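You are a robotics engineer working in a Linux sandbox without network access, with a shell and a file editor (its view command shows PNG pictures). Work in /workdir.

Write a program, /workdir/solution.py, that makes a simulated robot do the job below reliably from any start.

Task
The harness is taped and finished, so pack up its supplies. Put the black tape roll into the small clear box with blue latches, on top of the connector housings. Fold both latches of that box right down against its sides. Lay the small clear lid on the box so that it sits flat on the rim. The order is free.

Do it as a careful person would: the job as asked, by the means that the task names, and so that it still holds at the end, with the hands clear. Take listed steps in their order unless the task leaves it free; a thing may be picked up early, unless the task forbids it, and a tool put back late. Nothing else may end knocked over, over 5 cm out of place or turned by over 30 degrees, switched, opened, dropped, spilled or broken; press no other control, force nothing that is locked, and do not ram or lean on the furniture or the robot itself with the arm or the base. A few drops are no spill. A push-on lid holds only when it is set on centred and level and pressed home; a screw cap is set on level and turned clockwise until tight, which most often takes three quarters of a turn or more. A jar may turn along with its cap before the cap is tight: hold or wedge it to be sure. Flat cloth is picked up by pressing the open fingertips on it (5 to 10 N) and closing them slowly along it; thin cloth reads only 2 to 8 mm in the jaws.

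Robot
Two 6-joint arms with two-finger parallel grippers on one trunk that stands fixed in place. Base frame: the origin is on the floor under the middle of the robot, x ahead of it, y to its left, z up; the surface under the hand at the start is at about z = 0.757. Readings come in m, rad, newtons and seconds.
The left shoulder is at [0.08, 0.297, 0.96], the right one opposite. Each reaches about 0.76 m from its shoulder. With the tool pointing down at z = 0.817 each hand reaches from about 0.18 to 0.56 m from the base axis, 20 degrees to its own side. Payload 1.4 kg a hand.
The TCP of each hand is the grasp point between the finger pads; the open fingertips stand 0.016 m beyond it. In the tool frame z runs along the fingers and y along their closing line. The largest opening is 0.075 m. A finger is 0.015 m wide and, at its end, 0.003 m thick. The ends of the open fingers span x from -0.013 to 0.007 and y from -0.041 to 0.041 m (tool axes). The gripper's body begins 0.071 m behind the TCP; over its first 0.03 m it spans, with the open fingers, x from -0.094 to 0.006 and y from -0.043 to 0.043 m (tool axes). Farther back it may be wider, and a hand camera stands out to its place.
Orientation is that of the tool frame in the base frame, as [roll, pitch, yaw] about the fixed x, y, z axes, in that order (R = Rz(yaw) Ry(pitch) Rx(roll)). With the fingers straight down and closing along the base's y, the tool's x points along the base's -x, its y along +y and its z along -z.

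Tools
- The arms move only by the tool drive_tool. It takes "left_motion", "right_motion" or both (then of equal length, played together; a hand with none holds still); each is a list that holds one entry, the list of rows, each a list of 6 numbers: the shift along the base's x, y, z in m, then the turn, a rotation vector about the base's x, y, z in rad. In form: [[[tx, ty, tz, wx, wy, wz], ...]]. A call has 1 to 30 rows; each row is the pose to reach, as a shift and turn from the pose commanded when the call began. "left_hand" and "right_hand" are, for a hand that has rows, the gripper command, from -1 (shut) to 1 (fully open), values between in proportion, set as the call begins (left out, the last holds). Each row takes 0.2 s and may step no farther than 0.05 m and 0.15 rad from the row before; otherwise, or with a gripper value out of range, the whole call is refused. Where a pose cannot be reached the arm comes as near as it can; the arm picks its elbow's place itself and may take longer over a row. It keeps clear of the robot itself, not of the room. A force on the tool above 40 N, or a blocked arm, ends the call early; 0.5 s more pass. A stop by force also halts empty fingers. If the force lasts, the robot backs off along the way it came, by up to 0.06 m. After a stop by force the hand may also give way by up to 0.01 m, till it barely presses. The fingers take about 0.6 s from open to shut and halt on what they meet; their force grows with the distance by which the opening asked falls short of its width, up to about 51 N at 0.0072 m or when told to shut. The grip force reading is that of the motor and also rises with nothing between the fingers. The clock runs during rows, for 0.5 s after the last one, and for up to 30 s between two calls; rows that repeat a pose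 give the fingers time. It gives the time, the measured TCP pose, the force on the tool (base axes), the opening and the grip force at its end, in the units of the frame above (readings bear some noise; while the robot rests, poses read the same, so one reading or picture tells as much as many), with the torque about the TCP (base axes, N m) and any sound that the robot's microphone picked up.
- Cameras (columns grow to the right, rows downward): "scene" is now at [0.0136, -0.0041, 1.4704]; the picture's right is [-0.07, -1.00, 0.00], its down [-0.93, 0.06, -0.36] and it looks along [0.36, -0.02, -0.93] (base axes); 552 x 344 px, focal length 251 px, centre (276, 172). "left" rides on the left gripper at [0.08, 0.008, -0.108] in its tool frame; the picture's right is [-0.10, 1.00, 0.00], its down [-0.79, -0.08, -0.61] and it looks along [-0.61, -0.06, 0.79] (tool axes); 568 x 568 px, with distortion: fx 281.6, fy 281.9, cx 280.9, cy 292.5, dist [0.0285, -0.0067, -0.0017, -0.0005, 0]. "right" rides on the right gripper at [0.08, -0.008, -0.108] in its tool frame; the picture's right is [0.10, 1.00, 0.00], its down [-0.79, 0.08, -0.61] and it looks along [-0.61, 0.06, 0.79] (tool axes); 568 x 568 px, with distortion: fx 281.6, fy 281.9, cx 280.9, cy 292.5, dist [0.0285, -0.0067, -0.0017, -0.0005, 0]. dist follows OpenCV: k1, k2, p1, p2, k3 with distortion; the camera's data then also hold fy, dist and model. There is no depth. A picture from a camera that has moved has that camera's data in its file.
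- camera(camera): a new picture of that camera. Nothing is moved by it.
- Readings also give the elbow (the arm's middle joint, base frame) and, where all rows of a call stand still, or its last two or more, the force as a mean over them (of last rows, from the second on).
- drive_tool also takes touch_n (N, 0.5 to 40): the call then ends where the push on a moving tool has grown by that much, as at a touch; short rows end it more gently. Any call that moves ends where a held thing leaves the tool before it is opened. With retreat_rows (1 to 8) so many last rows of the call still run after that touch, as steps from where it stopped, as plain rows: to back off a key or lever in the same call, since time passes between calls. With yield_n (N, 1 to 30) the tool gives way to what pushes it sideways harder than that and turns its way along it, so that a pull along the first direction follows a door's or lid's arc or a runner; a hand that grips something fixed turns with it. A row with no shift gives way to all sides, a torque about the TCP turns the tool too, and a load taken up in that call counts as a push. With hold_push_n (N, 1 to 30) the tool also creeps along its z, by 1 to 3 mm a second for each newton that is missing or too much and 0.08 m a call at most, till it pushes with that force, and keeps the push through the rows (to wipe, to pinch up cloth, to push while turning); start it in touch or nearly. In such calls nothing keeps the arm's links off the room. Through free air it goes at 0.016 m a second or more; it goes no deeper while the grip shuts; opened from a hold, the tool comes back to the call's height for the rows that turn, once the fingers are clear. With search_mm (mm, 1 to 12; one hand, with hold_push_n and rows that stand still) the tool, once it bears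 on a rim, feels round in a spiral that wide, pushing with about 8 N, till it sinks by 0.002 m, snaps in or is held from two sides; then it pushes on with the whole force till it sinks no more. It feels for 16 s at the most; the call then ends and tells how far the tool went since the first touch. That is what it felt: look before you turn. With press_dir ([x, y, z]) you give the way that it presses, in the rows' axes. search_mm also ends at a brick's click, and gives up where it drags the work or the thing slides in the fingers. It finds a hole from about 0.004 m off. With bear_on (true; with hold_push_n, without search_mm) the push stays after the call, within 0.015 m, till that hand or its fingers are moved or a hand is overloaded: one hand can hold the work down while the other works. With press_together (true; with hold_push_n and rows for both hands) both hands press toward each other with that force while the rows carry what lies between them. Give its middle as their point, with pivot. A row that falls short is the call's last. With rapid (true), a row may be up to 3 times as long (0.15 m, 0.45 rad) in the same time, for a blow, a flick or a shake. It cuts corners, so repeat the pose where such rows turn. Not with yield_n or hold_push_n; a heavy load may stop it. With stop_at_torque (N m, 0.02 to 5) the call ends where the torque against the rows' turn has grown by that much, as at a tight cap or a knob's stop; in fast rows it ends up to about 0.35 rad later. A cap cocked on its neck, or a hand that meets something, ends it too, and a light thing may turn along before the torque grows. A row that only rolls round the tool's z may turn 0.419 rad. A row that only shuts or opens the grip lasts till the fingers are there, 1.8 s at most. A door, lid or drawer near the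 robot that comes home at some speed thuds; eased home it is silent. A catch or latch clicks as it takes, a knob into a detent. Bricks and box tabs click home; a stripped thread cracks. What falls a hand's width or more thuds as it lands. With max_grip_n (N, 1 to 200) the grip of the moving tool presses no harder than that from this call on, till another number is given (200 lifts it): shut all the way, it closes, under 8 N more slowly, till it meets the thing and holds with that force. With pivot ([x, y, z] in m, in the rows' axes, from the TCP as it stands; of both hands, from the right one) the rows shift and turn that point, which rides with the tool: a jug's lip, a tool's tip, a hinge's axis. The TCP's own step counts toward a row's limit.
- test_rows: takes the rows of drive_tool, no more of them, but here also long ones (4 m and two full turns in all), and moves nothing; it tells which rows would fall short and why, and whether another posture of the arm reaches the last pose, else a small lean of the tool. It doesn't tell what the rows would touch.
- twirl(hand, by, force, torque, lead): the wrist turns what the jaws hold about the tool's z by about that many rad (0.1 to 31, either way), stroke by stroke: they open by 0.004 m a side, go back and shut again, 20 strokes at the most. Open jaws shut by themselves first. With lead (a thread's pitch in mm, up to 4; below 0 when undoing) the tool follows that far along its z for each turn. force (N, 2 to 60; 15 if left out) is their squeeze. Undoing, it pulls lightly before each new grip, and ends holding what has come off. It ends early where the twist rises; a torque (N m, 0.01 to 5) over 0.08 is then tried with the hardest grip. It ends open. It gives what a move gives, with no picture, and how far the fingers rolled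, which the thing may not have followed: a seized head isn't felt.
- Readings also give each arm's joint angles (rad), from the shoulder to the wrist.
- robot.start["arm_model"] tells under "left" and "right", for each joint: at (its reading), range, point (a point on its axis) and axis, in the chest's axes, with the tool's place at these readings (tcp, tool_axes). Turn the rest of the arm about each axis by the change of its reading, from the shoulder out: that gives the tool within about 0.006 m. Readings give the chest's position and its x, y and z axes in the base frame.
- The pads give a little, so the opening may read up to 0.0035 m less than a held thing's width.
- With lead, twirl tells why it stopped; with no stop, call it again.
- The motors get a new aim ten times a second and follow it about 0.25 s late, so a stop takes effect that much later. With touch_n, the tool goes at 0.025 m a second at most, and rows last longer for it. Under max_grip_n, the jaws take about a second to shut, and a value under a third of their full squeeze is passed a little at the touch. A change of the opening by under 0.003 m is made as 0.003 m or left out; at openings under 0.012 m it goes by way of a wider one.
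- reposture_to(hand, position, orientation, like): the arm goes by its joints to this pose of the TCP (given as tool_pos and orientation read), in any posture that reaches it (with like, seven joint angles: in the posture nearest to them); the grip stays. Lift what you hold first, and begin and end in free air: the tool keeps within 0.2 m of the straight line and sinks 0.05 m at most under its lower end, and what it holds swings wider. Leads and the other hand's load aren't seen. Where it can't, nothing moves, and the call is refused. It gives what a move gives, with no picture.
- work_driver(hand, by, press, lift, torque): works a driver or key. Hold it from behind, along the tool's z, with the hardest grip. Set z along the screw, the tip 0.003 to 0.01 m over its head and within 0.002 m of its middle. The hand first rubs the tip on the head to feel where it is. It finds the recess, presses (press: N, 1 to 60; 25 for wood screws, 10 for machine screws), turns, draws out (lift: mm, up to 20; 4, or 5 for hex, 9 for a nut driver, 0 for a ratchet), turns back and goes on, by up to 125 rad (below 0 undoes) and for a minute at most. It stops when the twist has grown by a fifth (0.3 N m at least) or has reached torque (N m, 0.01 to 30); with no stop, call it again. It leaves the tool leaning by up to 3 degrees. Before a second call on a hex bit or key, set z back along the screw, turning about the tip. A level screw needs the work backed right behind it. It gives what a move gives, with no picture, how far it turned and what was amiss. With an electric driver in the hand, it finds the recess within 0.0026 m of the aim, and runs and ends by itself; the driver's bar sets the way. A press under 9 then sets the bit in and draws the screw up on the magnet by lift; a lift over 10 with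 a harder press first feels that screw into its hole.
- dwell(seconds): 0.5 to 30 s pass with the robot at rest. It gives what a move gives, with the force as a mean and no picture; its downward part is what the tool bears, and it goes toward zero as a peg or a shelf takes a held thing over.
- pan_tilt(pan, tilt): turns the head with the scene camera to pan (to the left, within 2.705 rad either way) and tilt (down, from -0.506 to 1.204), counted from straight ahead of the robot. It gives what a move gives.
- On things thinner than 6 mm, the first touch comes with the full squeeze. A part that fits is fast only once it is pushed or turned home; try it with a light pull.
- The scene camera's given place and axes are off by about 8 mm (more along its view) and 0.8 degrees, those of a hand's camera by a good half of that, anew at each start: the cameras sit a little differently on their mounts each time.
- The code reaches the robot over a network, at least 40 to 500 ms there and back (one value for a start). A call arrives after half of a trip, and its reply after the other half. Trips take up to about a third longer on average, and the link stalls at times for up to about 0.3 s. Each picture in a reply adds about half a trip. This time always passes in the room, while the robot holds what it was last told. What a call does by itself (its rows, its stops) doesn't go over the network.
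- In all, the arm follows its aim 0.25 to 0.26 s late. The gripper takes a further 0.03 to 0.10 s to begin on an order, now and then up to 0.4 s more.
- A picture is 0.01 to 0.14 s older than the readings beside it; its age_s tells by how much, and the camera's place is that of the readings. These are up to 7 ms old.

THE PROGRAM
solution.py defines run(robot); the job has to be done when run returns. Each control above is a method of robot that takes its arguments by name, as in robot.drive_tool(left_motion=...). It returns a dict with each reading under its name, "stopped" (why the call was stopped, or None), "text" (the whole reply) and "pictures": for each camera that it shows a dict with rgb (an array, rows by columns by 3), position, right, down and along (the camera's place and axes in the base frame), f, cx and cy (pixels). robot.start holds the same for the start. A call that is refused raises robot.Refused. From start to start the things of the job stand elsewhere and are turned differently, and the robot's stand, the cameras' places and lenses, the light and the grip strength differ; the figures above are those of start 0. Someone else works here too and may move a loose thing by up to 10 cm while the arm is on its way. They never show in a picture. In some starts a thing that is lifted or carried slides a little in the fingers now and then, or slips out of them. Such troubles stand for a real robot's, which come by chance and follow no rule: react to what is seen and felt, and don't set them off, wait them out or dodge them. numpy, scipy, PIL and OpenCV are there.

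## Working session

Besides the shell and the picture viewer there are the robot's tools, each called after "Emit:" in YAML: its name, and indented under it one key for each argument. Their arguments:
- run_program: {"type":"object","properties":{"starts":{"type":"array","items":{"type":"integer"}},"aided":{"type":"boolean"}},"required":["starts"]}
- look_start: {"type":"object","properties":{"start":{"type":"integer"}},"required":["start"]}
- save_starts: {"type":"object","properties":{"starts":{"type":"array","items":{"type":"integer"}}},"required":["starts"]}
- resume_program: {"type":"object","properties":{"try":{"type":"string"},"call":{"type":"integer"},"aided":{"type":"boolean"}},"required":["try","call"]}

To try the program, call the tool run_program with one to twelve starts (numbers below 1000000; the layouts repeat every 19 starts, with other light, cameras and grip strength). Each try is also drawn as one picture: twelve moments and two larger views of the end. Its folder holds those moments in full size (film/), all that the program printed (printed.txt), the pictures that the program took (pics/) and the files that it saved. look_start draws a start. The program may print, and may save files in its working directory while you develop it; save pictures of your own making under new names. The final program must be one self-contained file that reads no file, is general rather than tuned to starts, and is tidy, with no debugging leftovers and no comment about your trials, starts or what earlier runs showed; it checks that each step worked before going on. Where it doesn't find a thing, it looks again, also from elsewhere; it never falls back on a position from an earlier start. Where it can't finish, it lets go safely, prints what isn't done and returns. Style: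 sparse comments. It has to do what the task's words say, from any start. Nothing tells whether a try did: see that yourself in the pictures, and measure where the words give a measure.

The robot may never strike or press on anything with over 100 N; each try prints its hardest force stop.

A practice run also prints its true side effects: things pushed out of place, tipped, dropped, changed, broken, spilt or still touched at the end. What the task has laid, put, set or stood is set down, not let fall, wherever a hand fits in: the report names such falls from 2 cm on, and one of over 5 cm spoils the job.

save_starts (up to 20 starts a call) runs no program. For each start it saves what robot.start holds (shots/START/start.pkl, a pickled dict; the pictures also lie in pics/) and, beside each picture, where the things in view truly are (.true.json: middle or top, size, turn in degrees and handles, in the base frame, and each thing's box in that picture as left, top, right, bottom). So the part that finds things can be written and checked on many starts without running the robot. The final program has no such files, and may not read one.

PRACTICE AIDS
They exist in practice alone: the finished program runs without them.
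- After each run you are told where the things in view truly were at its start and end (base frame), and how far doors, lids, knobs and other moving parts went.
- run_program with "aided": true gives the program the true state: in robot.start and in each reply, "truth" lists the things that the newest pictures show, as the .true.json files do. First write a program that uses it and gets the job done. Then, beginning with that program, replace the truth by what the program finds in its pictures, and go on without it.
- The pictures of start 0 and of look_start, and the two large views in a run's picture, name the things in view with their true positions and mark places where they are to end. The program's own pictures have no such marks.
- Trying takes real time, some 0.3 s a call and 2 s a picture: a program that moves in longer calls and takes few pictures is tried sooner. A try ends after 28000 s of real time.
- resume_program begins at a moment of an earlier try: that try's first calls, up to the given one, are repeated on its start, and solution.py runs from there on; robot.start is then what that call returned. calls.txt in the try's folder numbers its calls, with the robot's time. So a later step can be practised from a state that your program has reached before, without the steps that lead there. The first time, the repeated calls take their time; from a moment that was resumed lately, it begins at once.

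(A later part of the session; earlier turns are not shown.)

```bash
cd /workdir && ls -la . src dev && wc -l src/*.py && cat src/a_geom.py src/b_kin.py src/c_body.py
```

```text
.:
total 68
drwxr-xr-x  8 agent agent  4096 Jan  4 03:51 .
drwxr-xr-x 22 root  root   4096 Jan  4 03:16 ..
drwxr-xr-x  2 agent agent  4096 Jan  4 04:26 dev
drwxr-xr-x  2 agent agent  4096 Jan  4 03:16 pics
drwxr-xr-x 17 agent agent  4096 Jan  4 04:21 runs
drwxr-xr-x 21 agent agent  4096 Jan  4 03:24 shots
-rw-r--r--  1 agent agent 35401 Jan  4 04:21 solution.py
drwxr-xr-x  2 agent agent  4096 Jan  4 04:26 src
drwxr-xr-x  3 agent agent  4096 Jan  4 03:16 start0

dev:
total 82124
drwxr-xr-x 2 agent agent     4096 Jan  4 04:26 .
drwxr-xr-x 8 agent agent     4096 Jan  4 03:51 ..
-rw-r--r-- 1 agent agent  2497330 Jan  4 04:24 a.png
-rw-r--r-- 1 agent agent      516 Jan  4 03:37 an1.py
-rw-r--r-- 1 agent agent  1195500 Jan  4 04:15 b.png
-rw-r--r-- 1 agent agent     4820 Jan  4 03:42 base0.py
-rwxr-xr-x 1 agent agent      184 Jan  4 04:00 build.sh
-rw-r--r-- 1 agent agent 26737806 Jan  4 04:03 cal0.pkl
-rw-r--r-- 1 agent agent 26739412 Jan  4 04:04 cal1.pkl
-rw-r--r-- 1 agent agent 26740305 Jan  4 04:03 cal7.pkl
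-rw-r--r-- 1 agent agent     1973 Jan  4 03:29 camerr.py
-rw-r--r-- 1 agent agent     1189 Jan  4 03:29 drawbox.py
-rw-r--r-- 1 agent agent      900 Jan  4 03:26 e1.py
-rw-r--r-- 1 agent agent     1676 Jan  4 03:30 e2.py
-rw-r--r-- 1 agent agent     1437 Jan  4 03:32 e3.py
-rw-r--r-- 1 agent agent     1098 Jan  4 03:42 e4.py
-rw-r--r-- 1 agent agent     1541 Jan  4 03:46 e5.py
-rw-r--r-- 1 agent agent     2508 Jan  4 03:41 fit1.py
-rw-r--r-- 1 agent agent      732 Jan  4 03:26 kin0.py
-rw-r--r-- 1 agent agent     1455 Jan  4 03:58 lag.py
-rw-r--r-- 1 agent agent      637 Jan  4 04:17 load.py
-rw-r--r-- 1 agent agent      805 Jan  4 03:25 mont.py
-rw-r--r-- 1 agent agent     2262 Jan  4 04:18 o0.txt
-rw-r--r-- 1 agent agent     6835 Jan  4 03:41 o17.txt
-rw-r--r-- 1 agent agent     5746 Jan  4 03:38 sfm.py
-rw-r--r-- 1 agent agent      809 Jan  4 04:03 t1.py
-rw-r--r-- 1 agent agent     1689 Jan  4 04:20 t10.py
-rw-r--r-- 1 agent agent      301 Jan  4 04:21 t11.py
-rw-r--r-- 1 agent agent      608 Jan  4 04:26 t12.py
-rw-r--r-- 1 agent agent     1032 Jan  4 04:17 t2.py
-rw-r--r-- 1 agent agent      570 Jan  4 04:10 t3.py
-rw-r--r-- 1 agent agent      546 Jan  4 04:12 t4.py
-rw-r--r-- 1 agent agent     1256 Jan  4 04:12 t5.py
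-rw-r--r-- 1 agent agent      541 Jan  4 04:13 t6.py
-rw-r--r-- 1 agent agent      511 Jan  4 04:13 t7.py
-rw-r--r-- 1 agent agent      823 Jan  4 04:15 t8.py
-rw-r--r-- 1 agent agent     2606 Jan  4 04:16 t9.py
-rw-r--r-- 1 agent agent      578 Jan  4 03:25 tab.py
-rw-r--r-- 1 agent agent     1857 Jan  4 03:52 tcal.py
-rw-r--r-- 1 agent agent     1241 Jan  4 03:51 tips.py
-rw-r--r-- 1 agent agent     2388 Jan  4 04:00 x1.py
-rw-r--r-- 1 agent agent     1172 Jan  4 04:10 x2.py
-rw-r--r-- 1 agent agent     4063 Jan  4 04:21 x3.py
-rw-r--r-- 1 agent agent     2101 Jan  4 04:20 x_common.py
-rw-r--r-- 1 agent agent      913 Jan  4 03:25 z.py

src:
total 60
drwxr-xr-x 2 agent agent 4096 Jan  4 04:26 .
drwxr-xr-x 8 agent agent 4096 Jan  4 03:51 ..
-rw-r--r-- 1 agent agent 1312 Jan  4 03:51 a_geom.py
-rw-r--r-- 1 agent agent 4738 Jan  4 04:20 b_kin.py
-rw-r--r-- 1 agent agent 2448 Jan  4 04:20 c_body.py
-rw-r--r-- 1 agent agent 6151 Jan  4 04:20 d_view.py
-rw-r--r-- 1 agent agent 8445 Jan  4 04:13 e_calib.py
-rw-r--r-- 1 agent agent 6557 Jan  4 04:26 f_box.py
-rw-r--r-- 1 agent agent 6143 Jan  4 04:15 h_rig.py
   56 src/a_geom.py
   89 src/b_kin.py
   45 src/c_body.py
  127 src/d_view.py
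  167 src/e_calib.py
  139 src/f_box.py
  148 src/h_rig.py
  771 total
"""Pack the tape roll into the clear box, fold its latches down and lay the lid on it."""
import itertools

import cv2
import numpy as np
from scipy import ndimage, optimize, sparse
from scipy.spatial.transform import Rotation

HANDS = ("left", "right")
JOINTS = [0, 1, 3, 4, 5, 6]
X, Y, Z = np.eye(3)
DOWN = np.diag([-1.0, 1.0, -1.0])


# ---------------------------------------------------------------- geometry

def rot(v):
    return cv2.Rodrigues(np.asarray(v, float))[0]


def rotvec(R):
    return Rotation.from_matrix(R).as_rotvec()


def unit(v):
    v = np.asarray(v, float)
    return v / np.linalg.norm(v, axis=-1, keepdims=True)


def square_up(M):
    U, _, V = np.linalg.svd(M)
    return U @ V


def skew(v):
    S = np.zeros(v.shape[:-1] + (3, 3))
    S[..., 2, 1], S[..., 0, 2], S[..., 1, 0] = v[..., 0], v[..., 1], v[..., 2]
    return S - np.swapaxes(S, -1, -2)


def wrap(angle, period=2 * np.pi):
    return (angle + period / 2) % period - period / 2


def level(angle):
    return np.array([np.cos(angle), np.sin(angle), 0.0])


def heading(v):
    return np.arctan2(v[1], v[0])


def tool(yaw, lean=0.0, roll=0.0):
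    """Fingers down with the camera behind them along yaw, leant forward, then rolled about the fingers."""
    return rot(yaw * Z) @ rot(-lean * Y) @ DOWN @ rot(roll * Z)



# ---------------------------------------------------------------- arm kinematics

# Errors of an arm: joint offsets, sag under gravity, gear play, the camera's turn and shift on its mount,
# and the shift of the arm's foot.
OFFSET, SAG, PLAY = slice(0, 6), slice(6, 12), slice(12, 18)
MOUNT_TURN, MOUNT_SHIFT, FOOT_SHIFT = slice(18, 21), slice(21, 24), slice(24, 27)
ERROR_MEAN = np.r_[np.zeros(6), [0, 0.0008, 0, 0.006, 0.005, 0.01], [-0.0022] + [-0.0003] * 5, np.zeros(9)]
ERROR_SPREAD = np.r_[[0.012] * 3, [0.05] * 3, [1e-6, 0.001, 0.002, 0.006, 0.006, 0.01], [0.0015] * 6, [0.007] * 6,
                     [0.01] * 3]
LINK_MASS = np.array([0.0, 1.0, 1.0, 0.4, 0.4, 0.7])
HOME = np.array([0, 0, np.pi / 2, 0, np.pi / 2, 0])  # upper arm upright, the rest straight ahead


class Chain:
    """Kinematics of one arm, as read and as it truly stands. Joint angles and poses may come in stacks."""

    def __init__(self, model, chest):
        self.at = np.array(model["at"])[JOINTS]
        self.points = np.array(model["point"])[JOINTS] + chest
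        self.axes = unit(np.array(model["axis"])[JOINTS])
        self.low, self.high = np.array(model["range"])[JOINTS].T
        self.tcp = np.array(model["tcp"]) + chest
        self.tool_axes = square_up(np.array(model["tool_axes"]).T)
        self.home = self.frames(HOME)
        self.error = ERROR_MEAN.copy()

    def frames(self, q):
        """TCP, tool axes, and a point and the direction of every joint axis."""
        R, t = np.tile(np.eye(3), q.shape[:-1] + (1, 1)), 0.0
        points, axes = [], []
        for i, K in enumerate(skew(self.axes)):
            points.append(R @ self.points[i] + t)
            axes.append(R @ self.axes[i])
            angle = (q[..., i] - self.at[i])[..., None, None]
            R = R @ (np.eye(3) + np.sin(angle) * K + (1 - np.cos(angle)) * K @ K)
            t = points[-1] - R @ self.points[i]
        return R @ self.tcp + t, R @ self.tool_axes, np.stack(points, -2), np.stack(axes, -2)

    def solve(self, p, R):
        """Joint angles for a pose, with the elbow up; NaN where the arm is too short."""
        tcp, tool_axes, points, axes = self.home
        R = R @ tool_axes.T
        wrist = p + R @ (np.r_[points[4, 0], points[5, 1:]] - tcp) - points[0]
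        pan = np.arctan2(wrist[..., 1], wrist[..., 0])
        c, s = np.cos(pan)[..., None], np.sin(pan)[..., None]
        ahead, left = c * R[..., 0, :] + s * R[..., 1, :], c * R[..., 1, :] - s * R[..., 0, :]
        pitch = np.arctan2(-R[..., 2, 0], ahead[..., 0])
        shoulder, upper, fore, palm = np.diff(points[:5], axis=0)
        far = np.hypot(wrist[..., 0], wrist[..., 1]) - shoulder[0] - palm[0] * np.cos(pitch)
        up = wrist[..., 2] - shoulder[2] + palm[0] * np.sin(pitch)
        a, b = upper[2], np.hypot(fore[0], fore[2])
        cosine = (far ** 2 + up ** 2 - a * a - b * b) / (2 * a * b)
        elbow = np.arccos(np.where(np.abs(cosine) < 1, cosine, np.nan))
        q2 = np.arctan2(far, up) - np.arctan2(b * np.sin(elbow), a + b * np.cos(elbow))
        q3 = elbow - np.arctan2(fore[0], fore[2])
        turns = [pan * axes[0, 2], q2, q3, pitch - q2 - q3, np.arcsin(np.clip(left[..., 0], -1, 1)) * axes[4, 2],
                 np.arctan2(-left[..., 2], left[..., 1]) * axes[5, 0]]
        return HOME + np.stack(turns, -1)

    def gravity(self, q):
        p, _, points, axes = self.frames(q)
        middles = (points + np.concatenate([points[..., 1:, :], p[..., None, :]], -2)) / 2
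        borne = np.triu(np.ones((6, 6))) * LINK_MASS
        moment = borne @ middles - borne.sum(1)[:, None] * points
        return -9.8 * (axes[..., 0] * moment[..., 1] - axes[..., 1] * moment[..., 0])

    def bend(self, q, slack=0.0):
        """True joint angles less the read ones."""
        e = self.error
        return e[OFFSET] + e[SAG] * self.gravity(q) + e[PLAY] * slack

    def reading(self, p, R):
        """Read joint angles at which the tool truly has a pose."""
        true = self.solve(p - self.error[FOOT_SHIFT], R)
        return true - self.bend(true - self.error[OFFSET])

    def room(self, q):
        """How far the joints are from the ends of their ranges; negative beyond them."""
        return np.nan_to_num(np.minimum(q - self.low - 0.25 * np.eye(6)[2], self.high - q), nan=-1).min(-1)

    def carry(self, q, slack, p, R):
        """Where a frame on the tool truly is, given where it is read; also the joint axes."""
        _, _, points, axes = self.frames(q)
        for point, axis, angle in zip(points[::-1], axes[::-1], self.bend(q, slack)[::-1]):
            Q = rot(axis * angle)
            p, R = Q @ (p - point) + point, Q @ R
        return p + self.error[FOOT_SHIFT], R, points + self.error[FOOT_SHIFT], axes


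# ---------------------------------------------------------------- the robot's shape

# Sections of a finger in the tool frame: z, x of the slanted edge, thickness. The straight edge is at x = 0.006.
FINGER = np.array([[0.016, -0.008, 0.003], [0.008, -0.015, 0.004], [0.0, -0.021, 0.005], [-0.01, -0.03, 0.0075],
                   [-0.022, -0.041, 0.012], [-0.038, -0.06, 0.018], [-0.056, -0.092, 0.024]])
FINGER_BALLS = np.array([[x, t / 2, min(z, 0.0145), t / 2] for z, edge, t in FINGER
                         for x in np.linspace(edge + t / 2, 0.006 - t / 2, 3 if z > -0.03 else 5)])
HAND_BALLS = np.array([[x, y, -0.079, 0.017] for x in (-0.08, -0.056, -0.032, -0.008) for y in (-0.028, 0, 0.028)]
                      + [[-0.044, 0, z, 0.032] for z in (-0.11, -0.14, -0.17)]
                      + [[-0.082, 0, -0.1, 0.018], [0.005, 0, -0.12, 0.013], [0.035, 0, -0.12, 0.014],
                         [0.08, 0, -0.117, 0.028]])
FINGERS = 2 * len(FINGER_BALLS)


def finger_balls(width):
    one = FINGER_BALLS + [0, width / 2, 0, 0]
    return np.r_[one, one * [1, -1, 1, 1]]


def hand_balls(p, R, width):
    """Centres and radii of balls that fill the fingers (first) and the rest of the hand."""
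    balls = np.r_[finger_balls(width), HAND_BALLS]
    return p[..., None, :] + balls[:, :3] @ np.swapaxes(R, -1, -2), balls[:, 3]


def arm_balls(chain, q, width):
    """The same for a whole arm at read joint angles."""
    p, R, points, axes = chain.frames(q + chain.bend(q))
    centres, radii = hand_balls(p, R, width)
    shoulder, elbow, wrist, motor = (points[..., i, :] for i in (1, 2, 3, 4))
    up = axes[..., 4, :] * chain.home[3][4, 2]
    crook = 0.06 * np.cross(unit(wrist - elbow), axes[..., 2, :])
    links = [(motor + 0.008 * up, 0.04), (motor + 0.028 * up, 0.038), (wrist, 0.046), (elbow, 0.06)]
    links += [(wrist + (elbow + crook - wrist) * s, 0.044) for s in np.linspace(0.14, 0.86, 6)]
    links += [(shoulder + (elbow - shoulder) * s, 0.05) for s in np.linspace(0, 0.8, 5)]
    centres = np.concatenate([centres, np.stack([c for c, _ in links], -2)], -2)
    return centres + chain.error[FOOT_SHIFT], np.r_[radii, [r for _, r in links]]


def gap(a, b):
    """Least clearance between two sets of balls."""
    square = (a[0] ** 2).sum(-1)[..., None] + (b[0] ** 2).sum(-1)[..., None, :] - 2 * a[0] @ np.swapaxes(b[0], -1, -2)
    return (np.sqrt(np.maximum(square, 0)) - a[1][:, None] - b[1]).min((-2, -1))
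```

```bash
cd /workdir && cat src/d_view.py src/e_calib.py
```

```text
# ---------------------------------------------------------------- pictures

class View:
    """One picture with its camera. A hand camera's pose is corrected by its arm's errors."""

    def __init__(self, picture, arms, arm=None):
        self.rgb = np.ascontiguousarray(picture["rgb"])
        self.f = np.array([picture["f"], picture.get("fy", picture["f"])], float)
        self.centre = np.array([picture["cx"], picture["cy"]], float) - 0.5
        self.dist = np.array(picture.get("dist", np.zeros(5)), float)
        self.read_t = np.array(picture["position"], float)
        self.read_R = square_up(np.c_[picture["right"], picture["down"], picture["along"]])
        self.postures = [(a.chain, a.q, a.width) for a in arms]
        self.chain = arm and arm.chain
        if arm:
            self.q, self.slack, self.tool_pose, self.width = arm.q, arm.slack, arm.read, arm.width
        self.t, self.R = self.predicted()[:2]
        self.cache = {}

    def mounted(self):
        e = self.chain.error
        return self.read_t + self.tool_pose[1] @ e[MOUNT_SHIFT], self.read_R @ rot(e[MOUNT_TURN])

    def predicted(self):
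        """The camera's pose by the arm's errors, and its derivative (turn, shift) by them."""
        if self.chain is None:
            return self.read_t, self.read_R, None
        t, R, points, axes = self.chain.carry(self.q, self.slack, *self.mounted())
        joint = np.r_[axes.T, np.cross(axes, t - points).T]
        J = np.zeros((6, len(ERROR_MEAN)))
        J[:, OFFSET], J[:, SAG], J[:, PLAY] = joint, joint * self.chain.gravity(self.q), joint * self.slack
        J[:3, MOUNT_TURN], J[3:, MOUNT_SHIFT], J[3:, FOOT_SHIFT] = R, self.tool_pose[1], np.eye(3)
        return t, R, J

    def pixels(self, local):
        """Pixels of points in the camera's frame; far outside the picture for what it cannot see."""
        depth = np.maximum(local[..., 2], 1e-3)
        x, y = local[..., 0] / depth, local[..., 1] / depth
        r2 = np.minimum(x * x + y * y, 4.0)
        k1, k2, p1, p2, k3 = self.dist
        radial = 1 + r2 * (k1 + r2 * (k2 + r2 * k3))
        u = x * radial + 2 * p1 * x * y + p2 * (r2 + 2 * x * x)
        v = y * radial + 2 * p2 * x * y + p1 * (r2 + 2 * y * y)
        uv = np.stack([u, v], -1) * self.f + self.centre
        return np.where((r2 < 4.0)[..., None] & (local[..., 2:] > 0.01), uv, -1e4)

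    def project(self, points):
        return self.pixels((np.asarray(points) - self.t) @ self.R)

    def project_tool(self, points):
        """Pixels of points given in the frame of the camera's own tool."""
        (p, R), (t, axes) = self.tool_pose, self.mounted()
        return self.pixels((p + points @ R.T - t) @ axes)

    def normalised(self, uv):
        K = np.array([[self.f[0], 0, self.centre[0]], [0, self.f[1], self.centre[1]], [0, 0, 1]])
        return cv2.undistortPoints(np.asarray(uv, float).reshape(-1, 1, 2), K, self.dist).reshape(-1, 2)

    def rays(self, uv):
        xy = self.normalised(uv)
        return unit(np.c_[xy, np.ones(len(xy))] @ self.R.T)

    def on_plane(self, uv, z):
        rays = self.rays(uv)
        return self.t + rays * ((z - self.t[2]) / np.minimum(rays[:, 2], -1e-3))[:, None]

    def free(self, margin=4):
        """Mask of the pixels that the robot does not hide."""
        hidden = np.zeros(self.rgb.shape[:2], np.uint8)
        if self.chain:
            for side in (-1, 1):
                sections = [[[x, side * (self.width / 2 + y), z] for x in (edge, 0.006) for y in (0, t)]
                            for z, edge, t in np.r_[FINGER, [[-0.07, -0.092, 0.024]]]]
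                for pair in zip(sections, sections[1:]):
                    fill_hull(hidden, self.project_tool(np.concatenate(pair)))
            rail = itertools.product((-0.094, 0.007), (-0.042, 0.042), (-0.064, -0.11))
            fill_hull(hidden, self.project_tool(np.array(list(rail))))
            hidden[-60:] = 1
        for chain, q, width in self.postures:
            centres, radii = arm_balls(chain, q, width)
            first = len(radii) - 5 if chain is self.chain else 0
            for centre, radius in zip(centres[first:], radii[first:]):
                fill_hull(hidden, self.project(centre + (radius + 0.004) * BALL))
        return cv2.dilate(hidden, cv2.getStructuringElement(cv2.MORPH_ELLIPSE, (2 * margin + 1,) * 2)) == 0

    def layer(self, measure):
        """An image made by measure(view), NaN where the robot is in the way."""
        if measure not in self.cache:
            if "free" not in self.cache:
                self.cache["free"] = self.free()
            self.cache[measure] = measure(self).astype(np.float32)
            self.cache[measure][~self.cache["free"]] = np.nan
        return self.cache[measure]

    def sample(self, measure, points):
        """Values of a layer at a two-dimensional array of points; NaN where they are not seen."""
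        uv = self.project(points).astype(np.float32)
        return cv2.remap(self.layer(measure), uv, None, cv2.INTER_LINEAR, borderValue=(np.nan,) * 4)


BALL = unit([v for v in itertools.product((-1, 0, 1), repeat=3) if any(v)])


def fill_hull(image, pixels):
    pixels = pixels[pixels[:, 0] > -5000]
    if len(pixels) > 2:
        cv2.fillConvexPoly(image, cv2.convexHull(np.round(pixels).astype(np.int32)), 1)


def grid(centre, reach, step):
    """A level square of points about a centre, indexed by x then y."""
    steps = np.arange(-round(reach / step), round(reach / step) + 1) * step
    return centre + steps[:, None, None] * X + steps[:, None] * Y


def blend(views, measure, points):
    """Mean of a layer over the views that see each point, near ones counting more, and how many do."""
    total = weight = count = 0
    for view in views:
        values = view.sample(measure, points)
        seen = np.isfinite(values)
        near = (view.t[2] - points[..., 2]) / np.linalg.norm(points - view.t, axis=-1) ** 3
        near = near.reshape(near.shape + (1,) * (values.ndim - 2)) * seen
        total, weight, count = total + np.nan_to_num(values) * near, weight + near, count + seen
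    return total / np.maximum(weight, 1e-9), count

# ---------------------------------------------------------------- self-calibration

FINGER_TIP = np.array([0.005, 0.00165, 0.016])  # y beyond the inner face


def find_fingertips(views):
    """Pixels of the two open fingertips, which stay dark while the background changes."""
    view = views[0]
    p, R = view.tool_pose
    grey = np.percentile([v.rgb.mean(2) for v in views], 85, axis=0).astype(np.float32)
    tips = []
    for side in (-1, 1):
        place = FINGER_TIP * [1, side, 1] + side * view.width / 2 * Y
        u, v = view.pixels((p + R @ place - view.read_t) @ view.read_R).astype(int)
        patch = cv2.resize(grey[v - 50:v + 60, u - 45:u + 45], None, fx=4, fy=4, interpolation=cv2.INTER_CUBIC)
        labels, _ = ndimage.label(patch < (np.percentile(patch, 3) + np.median(patch[:60])) / 2)
        bottom = labels[-1][labels[-1] > 0]
        if not len(bottom):
            continue
        rows, cols = np.nonzero(labels == np.bincount(bottom).argmax())
        end = cols[rows < rows.min() + 8]
        if rows.min() > 0 and np.ptp(end) < 50:
            tips.append((place, np.array([u - 45 + (end.mean() - 1.5) / 4, v - 50 + (rows.min() - 2) / 4])))
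    return tips


def fingertip_misses(view, tips):
    """Pixel misses of the fingertips under the present mount errors, and their derivative."""
    p, R = view.tool_pose
    t, axes = view.mounted()
    misses, rows = [], []
    for place, pixel in tips:
        local = (p + R @ place - t) @ axes
        lens = view.f[:, None] * np.c_[np.eye(2), -local[:2] / local[2]] / local[2]
        J = np.zeros((2, len(ERROR_MEAN)))
        J[:, MOUNT_TURN], J[:, MOUNT_SHIFT] = lens @ skew(local), -lens @ axes.T @ R
        misses.append(view.pixels(local) - pixel)
        rows.append(J)
    return np.concatenate(misses), np.concatenate(rows)


def features(view, free):
    grey = cv2.createCLAHE(2.0, (6, 6)).apply(cv2.cvtColor(view.rgb, cv2.COLOR_RGB2GRAY))
    sift = cv2.SIFT_create(2000, 3, 0.015, 10, 1.6, cv2.CV_32F, True)
    keys, codes = sift.detectAndCompute(grey, free.astype(np.uint8))
    if len(keys) < 10:
        return np.zeros((0, 2)), np.zeros((0, 128), np.float32)
    return view.normalised([k.pt for k in keys]), np.sqrt(codes / codes.sum(1, keepdims=True))


def match(a, b, turn):
    """Indices of the features that two views share; turn is roughly that from camera a to camera b."""
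    if min(len(a[0]), len(b[0])) < 20:
        return None
    likeness = a[1] @ b[1].T
    i, j = np.arange(len(likeness)), likeness.argmax(1)
    best, mutual = likeness[i, j], likeness.argmax(0)[j] == i
    likeness[i, j] = 0
    keep = mutual & (1 - best < 0.64 * (1 - likeness.max(1)))
    i, j = i[keep], j[keep]
    if len(i) < 20:
        return None
    E, fits = cv2.findEssentialMat(a[0][i], b[0][j], np.eye(3), cv2.USAC_MAGSAC, 0.999, 0.004)
    if E is None or fits.sum() < 16:
        return None
    fits = fits.ravel() > 0
    miss = min(np.linalg.norm(rotvec(R @ turn.T)) for R in cv2.decomposeEssentialMat(E[:3])[:2])
    return (i[fits], j[fits]) if miss < 0.25 else None


def link_tracks(views, found):
    """Join matches into points seen three times or more: view, point and image position of each sighting."""
    first = np.r_[0, np.cumsum([len(f[0]) for f in found])]
    ends = [np.zeros((2, 0), int)]
    for a, b in itertools.combinations(range(len(views)), 2):
        shared = match(found[a], found[b], views[b].R.T @ views[a].R)
        if shared is not None:
            ends.append(np.array([first[a] + shared[0], first[b] + shared[1]]))
    ends = np.concatenate(ends, axis=1)
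    graph = sparse.coo_matrix((np.ones(ends.shape[1]), ends), shape=(first[-1],) * 2)
    track = sparse.csgraph.connected_components(graph, directed=False)[1]
    cam = np.repeat(np.arange(len(views)), np.diff(first))
    count = np.bincount(track)
    distinct = np.bincount(np.unique(track * len(views) + cam) // len(views))
    keep = ((count >= 3) & (count == distinct))[track]
    return cam[keep], np.unique(track[keep], return_inverse=True)[1], np.concatenate([f[0] for f in found])[keep]


def summed(index, values, size):
    flat = sparse.csr_matrix((np.ones(len(index)), (index, np.arange(len(index)))), (size, len(index)))
    return (flat @ values.reshape(len(index), -1)).reshape((size,) + values.shape[1:])


def triangulate(R, t, cam, point, xy):
    rays = unit((R[cam] @ np.c_[xy, np.ones(len(xy))][..., None])[..., 0])
    across = np.eye(3) - rays[:, :, None] * rays[:, None]
    n = point.max() + 1
    ahead = summed(point, t[cam] + 0.8 * rays, n) / np.bincount(point)[:, None]
    A = summed(point, across, n) + 2e-4 * np.eye(3)
    points = np.linalg.solve(A, summed(point, across @ t[cam][..., None], n) + 2e-4 * ahead[..., None])[..., 0]
    behind = np.unique(point[((points[point] - t[cam]) * rays).sum(1) < 0.08])
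    points[behind] = ahead[behind]
    return points


def adjust(views, chains, tips, cam, point, xy):
    """Bundle adjustment of the arms' errors. Returns the well-seen points and the share of sightings that fit."""
    n, m, size = len(views), point.max() + 1, len(ERROR_MEAN)
    R, t = np.array([v.R for v in views]), np.array([v.t for v in views])
    points = triangulate(R, t, cam, point, xy)
    own = np.repeat([0.0015, 0.0007], 3) ** -2.0
    for i in range(45):
        offset = points[point] - t[cam]
        local = (offset[:, None] @ R[cam])[:, 0]
        depth = np.maximum(local[:, 2], 0.03)
        miss = (local[:, :2] / depth[:, None] - xy) * views[0].f
        length = np.linalg.norm(miss, axis=1)
        weight = (4 / (1 + (length / max(0.7, 30 * 0.8 ** i)) ** 2))[:, None, None]
        lens = np.zeros((len(miss), 2, 3))
        lens[:, 0, 0] = lens[:, 1, 1] = 1 / depth
        lens[:, :, 2] = -local[:, :2] / depth[:, None] ** 2
        Jp = views[0].f[:, None] * lens @ R[cam].transpose(0, 2, 1)
        Jc = np.concatenate([Jp @ skew(offset), -Jp], axis=2)
        Wp, Wc = Jp.transpose(0, 2, 1) * weight, Jc.transpose(0, 2, 1) * weight
        reach = np.maximum(np.linalg.norm(points - t.mean(0), axis=1), 0.3)
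        spread = np.linalg.inv(summed(point, Wp @ Jp, m) + np.eye(3) * (0.3 / reach ** 2)[:, None, None])
        pull = summed(point, Wp @ miss[..., None], m)

        def blocks(values):
            rows = (6 * cam)[:, None, None] + np.arange(6)[:, None] + np.zeros(3, int)
            cols = (3 * point)[:, None, None] + np.arange(3) + np.zeros((6, 1), int)
            return sparse.csr_matrix((values.ravel(), (rows.ravel(), cols.ravel())), (6 * n, 3 * m))

        coupling, reduced = blocks(Wc @ Jp), blocks(Wc @ Jp @ spread[point])
        H, g = np.zeros((6 * n + size * len(chains),) * 2), np.zeros(6 * n + size * len(chains))
        H[:6 * n, :6 * n] = sparse.block_diag(list(summed(cam, Wc @ Jc, n))).toarray()
        H[:6 * n, :6 * n] -= (reduced @ coupling.T).toarray()
        g[:6 * n] = summed(cam, Wc @ miss[..., None], n).ravel() - reduced @ pull.ravel()

        def constrain(index, J, residual, weights):
            H[np.ix_(index, index)] += J.T * weights @ J
            g[index] += J.T * weights @ residual

        for k, chain in enumerate(chains):
            index = 6 * n + size * k + np.arange(size)
            constrain(index, np.eye(size), chain.error - ERROR_MEAN, ERROR_SPREAD ** -2.0)
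            mine = [j for j, v in enumerate(views) if v.chain is chain]
            if tips[k]:
                residual, J = fingertip_misses(views[mine[0]], tips[k])
                constrain(index, J, residual, 0.5 ** -2)
            for j in mine:
                t0, R0, J = views[j].predicted()
                constrain(np.r_[6 * j:6 * j + 6, index], np.c_[np.eye(6), -J],
                          np.r_[rotvec(R[j] @ R0.T), t[j] - t0], own)
        step = -np.linalg.solve(H, g)
        shift = -(spread @ (pull + (coupling.T @ step[:6 * n]).reshape(m, 3, 1)))[..., 0]
        points += shift * np.minimum(1, 0.4 * reach / (np.linalg.norm(shift, axis=1) + 1e-9))[:, None]
        moves = step[:6 * n].reshape(n, 6)
        R, t = Rotation.from_rotvec(moves[:, :3]).as_matrix() @ R, t + moves[:, 3:]
        for chain, change in zip(chains, step[6 * n:].reshape(-1, size)):
            chain.error += change
    for view, R_j, t_j in zip(views, R, t):
        view.R, view.t = R_j, t_j
    sure = (np.bincount(point, length < 1.2, m) >= 3) & (spread[:, 2, 2] < 0.003 ** 2)
    return points[sure], np.mean(length < 1.5)
```

```bash
cd /workdir && cat src/f_box.py src/h_rig.py
```

```text
# ---------------------------------------------------------------- finding the box

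WORK_AREA = np.array([0.5, 0.0, 0.757])
BOX_HALF = np.array([0.0575, 0.075])  # across the latches and along them, at the rim
BOX_HEIGHT, BOX_WALL, BOX_DRAFT = 0.055, 0.0025, 0.085
HINGE_OUT, HINGE_UP, LATCH_HALF = 0.064, 0.049, 0.0418
LATCH_SECTION = np.array([[3, -1.5], [-1.5, -1.5], [-8, 24], [-7.5, 25.5], [1.6, 24.5]]) / 1000  # upright: out, up
BLUE = 0.14


def table_colour(view):
    if "white" not in view.cache:
        free = view.free()
        uv = np.round(view.project(grid(WORK_AREA, 0.3, 0.008))).reshape(-1, 2).astype(int)
        u, v = uv[((uv >= 0) & (uv < free.shape[::-1])).all(1)].T
        colours = view.rgb[v, u][free[v, u]].astype(float)
        colours = colours[(colours[:, 1] < 1.25 * colours[:, [0, 2]].min(1)) & (colours[:, 2] < 1.7 * colours[:, 0])]
        colours = colours if len(colours) > 20 else np.full((1, 3), 140.0)
        view.cache["white"] = np.median(colours[colours.sum(1) >= np.percentile(colours.sum(1), 40)], axis=0)
    return view.cache["white"]


def blueness(view):
    c = view.rgb / table_colour(view)
    return np.clip((c[..., 2] - c[..., :2].max(-1)) / np.maximum(c[..., 2] + 0.1, 0.7), 0, 0.4)


def level_crossings(image, value):
    """Sub-pixel points at which an image passes a value."""
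    points = []
    for a, b, step in ((image[:-1], image[1:], [0, 1]), (image[:, :-1], image[:, 1:], [1, 0])):
        rows, cols = np.nonzero((a - value) * (b - value) < 0)
        share = (value - a[rows, cols]) / (b[rows, cols] - a[rows, cols])
        points.append(np.c_[cols, rows] + share[:, None] * step)
    return np.concatenate(points)


def outside_hull(view, corners, xy):
    """Distance in pixels from image points to the outline of a convex body, negative inside."""
    local = (corners - view.t) @ view.R
    flat = local[:, :2] / np.maximum(local[:, 2:], 0.02)
    hull = flat[cv2.convexHull(flat.astype(np.float32), returnPoints=False).ravel()]
    edges = np.roll(hull, -1, 0) - hull
    normals = unit(np.c_[edges[:, 1], -edges[:, 0]])
    return (xy @ normals.T - (hull * normals).sum(1)).max(1) * view.f[0]


def best_match(image, pattern, step, turns):
    """Score, offset from the image's middle and turn at which pattern(x, y) fits best."""
    flat = grid(np.zeros(3), 0.11, step)
    best = (-np.inf,)
    for turn in turns:
        local = flat @ rot(turn * Z)
        scores = np.min([cv2.filter2D(image.astype(np.float32), -1, kernel.astype(np.float32),
                                      borderType=cv2.BORDER_CONSTANT)
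                         for kernel in pattern(local[..., 0], local[..., 1])], axis=0)
        cell = np.unravel_index(scores.argmax(), scores.shape)
        best = max(best, (scores[cell], *((np.array(cell) - len(image) // 2) * step), turn))
    return best[0], np.array([best[1], best[2], 0]), best[3]


class Box:
    """The box: the middle of its foot, its turn and size, and how far each latch is folded from upright."""

    def __init__(self, centre, yaw, scale=1.0, folded=(0.0, 0.0)):
        self.centre, self.yaw, self.scale, self.folded = centre, yaw, scale, np.array(folded, float)

    def out(self, side):
        return level(self.yaw + side * np.pi)

    def hinge(self, side):
        return self.centre + self.scale * (HINGE_OUT * self.out(side) + HINGE_UP * Z)

    def latch(self, side):
        out = self.out(side)
        along = np.cross(Z, out)
        section = LATCH_SECTION @ [out, Z] @ rot(self.folded[side] * along).T
        return self.hinge(side) + self.scale * np.r_[section + LATCH_HALF * along, section - LATCH_HALF * along]

    def agreement(self, views, side):
        """How well a latch's outline covers blue and nothing else, and how many of its pixels are seen."""
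        score = seen = 0
        for view in views:
            blue = view.layer(blueness)
            mask = np.zeros(blue.shape, np.uint8)
            fill_hull(mask, view.project(self.latch(side)))
            values = blue[mask > 0]
            values = values[np.isfinite(values)]
            score, seen = score + np.clip(values / BLUE - 1, -1, 1).sum(), seen + len(values)
        return score, seen

    def refined(self, views, spread, gates=(30, 12, 5, 3)):
        """The box fitted to the blue outlines. spread: how far x, y, z, turn, size and the two folds may be off."""
        def box(x):
            return Box(x[:3], x[3], x[4], x[5:])

        def misses(x, outlines):
            latches = [box(x).latch(side) for side in (0, 1)]
            return [np.minimum(*[outside_hull(view, latch, xy) for latch in latches]) for view, xy in outlines]

        x = prior = np.r_[self.centre, self.yaw, self.scale, self.folded]
        spread = np.array(spread)
        outlines = [(view, level_crossings(view.layer(blueness), BLUE)) for view in views]
        outlines = [(view, view.normalised(uv[::2])) for view, uv in outlines if len(uv)]
        for gate in gates:
            near = [(view, xy[np.abs(miss) < gate]) for (view, xy), miss in zip(outlines, misses(x, outlines))]
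            near = [(view, xy) for view, xy in near if len(xy) > 8]

            def residuals(x):
                miss = np.concatenate([np.zeros(0)] + misses(x, near)) / (gate / 5)
                return np.r_[0.3 * miss / (1 + miss ** 2) ** 0.25, (x - prior) / spread]

            x = optimize.least_squares(residuals, x, x_scale=spread, max_nfev=10).x
        return box(x)


def spot_box(views, table):
    """Rough place of the box with its latches upright, or None."""
    def latches(x, y):
        for side in (-1, 1):
            bar = (np.abs(x - 0.062 * side) < 0.005) & (np.abs(y) < 0.04)
            around = (np.abs(x - 0.062 * side) < 0.045) & (np.abs(y) < 0.065) & ~bar
            yield bar / bar.sum() - around / around.sum()

    middle = np.r_[WORK_AREA[:2], table]
    blue, count = blend(views, blueness, grid(middle + 0.064 * Z, 0.36, 0.003))
    score, offset, yaw = best_match(blue, latches, 0.003, np.arange(0, np.pi, 0.06))
    return Box(middle + offset, yaw) if score > 0.06 else None


def table_height(points):
    """Height of the lowest crowded layer among the surveyed points of the work area."""
    z = points[np.abs(points - WORK_AREA).max(1) < 0.3, 2]
    levels = WORK_AREA[2] + np.arange(-0.035, 0.035, 0.0005)
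    crowd = np.exp(-0.5 * ((z - levels[:, None]) / 0.0015) ** 2).sum(1)
    peaks = (crowd > 0.25 * crowd.max()) & (crowd == ndimage.maximum_filter1d(crowd, 9))
    return levels[peaks.argmax()] - 0.001


# ---------------------------------------------------------------- moving the arms

STICTION = np.array([0.004, 0.014, 0.008, 0.005, 0.004, 0.006])  # rad by which each joint trails its aim
ROW_SHIFT, ROW_TURN = 0.04, 0.12


class Setback(Exception):
    """A step that did not go as planned."""


def apart(a, b):
    """Distance and angle between two poses."""
    return np.linalg.norm(a[0] - b[0]), np.linalg.norm(rotvec(a[1] @ b[1].T))


def between(a, b, share):
    return a[0] + share * (b[0] - a[0]), rot(share * rotvec(b[1] @ a[1].T)) @ a[1]


def line(a, b, step):
    distance, angle = apart(a, b)
    n = int(max(1, np.ceil(distance / step), np.ceil(angle / (ROW_TURN * min(1, 0.3 + step / ROW_SHIFT)))))
    return [between(a, b, (i + 1) / n) for i in range(n)]


class Arm:
    """One arm. Its methods take and give true poses; `read` and `aim` are poses as the motors have them."""

    def __init__(self, rig, name):
        start = rig.robot.start
        self.rig, self.name, self.side = rig, name, 1 if name == "left" else -1
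        self.chain = Chain(start["arm_model"][name], np.array(start["chest position"]))
        self.q, self.slack = np.array(start[name + "_joint angles"])[JOINTS], np.zeros(6)
        self.update(start)
        self.aim = self.read

    def update(self, reply):
        if self.name + "_tool_pos" not in reply:
            return
        q = np.array(reply[self.name + "_joint angles"])[JOINTS]
        self.slack = np.where(np.abs(q - self.q) > 0.0015, np.sign(q - self.q), self.slack)
        self.q = q
        self.read = (np.array(reply[self.name + "_tool_pos"]),
                     Rotation.from_euler("xyz", reply[self.name + "_orientation"]).as_matrix())
        self.force, self.width = np.array(reply[self.name + "_force"]), reply[self.name + "_width"]

    @property
    def pose(self):
        return self.chain.carry(self.q, self.slack, *self.read)[:2]

    def joints_for(self, pose, margin=0.03):
        q = self.chain.reading(*pose)
        return q if self.chain.room(q) > margin else None

    def aimed_joints(self):
        q = self.chain.solve(*self.aim)
        return self.q if np.isnan(q).any() else q

    def drive(self, aims, grip=None, **options):
        """Run through aims. True if nothing stopped the arm."""
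        aims = list(aims)
        if grip is not None:
            options[self.name + "_hand"] = float(grip)
        while aims:
            p, R = self.aim
            n = next((i for i, aim in enumerate(aims[:30]) if apart(aim, self.aim)[1] > 1.4), 30)
            part, aims = aims[:n], aims[n:]
            rows = [np.r_[a[0] - p, rotvec(a[1] @ R.T)].tolist() for a in part]
            reply = self.rig.call("drive_tool", **{self.name + "_motion": [rows]}, **options)
            self.aim = self.read if reply["stopped"] else part[-1]
            if reply["stopped"]:
                return False
        return True

    def swing(self, q, grip=None):
        """Go to read joint angles along a straight line of the joints."""
        start = self.aimed_joints()
        goal = q + STICTION * np.clip((q - self.q) / 0.02, -1, 1)
        aims, last = [], self.aim
        for share in np.linspace(0, 1, 2 + int(np.abs(goal - start).max() / 0.02))[1:]:
            aim = self.chain.frames(start + share * (goal - start))[:2]
            distance, angle = apart(aim, last)
            if share == 1 or distance > 0.7 * ROW_SHIFT or angle > 0.7 * ROW_TURN:
                aims += line(last, aim, ROW_SHIFT)
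                last = aim
        if not self.drive(aims + [last], grip):
            raise Setback(f"the {self.name} arm was stopped on its way")

    def aims_for(self, poses, step):
        aims, last, q = [], self.aim, self.q
        for pose in poses:
            new = self.joints_for(pose, -0.02)
            if new is None:
                raise Setback(f"a pose is out of the {self.name} arm's reach")
            aim = self.chain.frames(new + STICTION * np.clip((new - q) / 0.01, -1, 1))[:2]
            aims += line(last, aim, step)
            last, q = aim, new
        return aims

    def slide(self, *poses, step=0.02, grip=None, **options):
        """Go through poses along straight lines. True if nothing stopped the arm."""
        return self.drive(self.aims_for(poses, step), grip, **options)

    def nudge(self, shift, step=0.02, grip=None, **options):
        return self.drive(line(self.aim, (self.aim[0] + shift, self.aim[1]), step), grip, **options)

    def hold(self, rows=1, grip=None, **options):
        return self.drive([self.aim] * rows, grip, **options)

    def settle(self, pose, tolerance=0.0015, tries=5):
        """Work off what the joints' friction leaves of the way to a pose. Returns the distance left."""
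        goal = self.joints_for(pose, -0.02)
        for i in range(tries):
            distance, angle = apart(self.pose, pose)
            if goal is None or (distance < tolerance and angle < 8 * tolerance):
                break
            aimed, miss = self.aimed_joints(), goal - self.q
            way = np.sign(miss) * (np.abs(miss) > 0.0025)
            loose = np.clip(0.7 * STICTION - way * (aimed - self.q), 0, 1.5 * STICTION) * (i < 2)
            aimed = np.clip(aimed + way * (np.abs(miss) + loose), goal - 0.05, goal + 0.05)
            self.drive(line(self.aim, self.chain.frames(aimed)[:2], 0.01))
        return apart(self.pose, pose)[0]

    def look(self):
        picture = self.rig.call("camera", camera=self.name)["pictures"][self.name]
        return View(picture, self.rig.arms, self)


class Rig:
    """The robot with its two arms."""

    def __init__(self, robot):
        self.robot = robot
        self.arms = self.left, self.right = [Arm(self, name) for name in HANDS]

    def call(self, control, **arguments):
        reply = getattr(self.robot, control)(**arguments)
        for arm in self.arms:
            arm.update(reply)
        return reply

    def other(self, arm):
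        return self.right if arm is self.left else self.left

    def overview(self):
        return View(self.call("camera", camera="scene")["pictures"]["scene"], self.arms)
```

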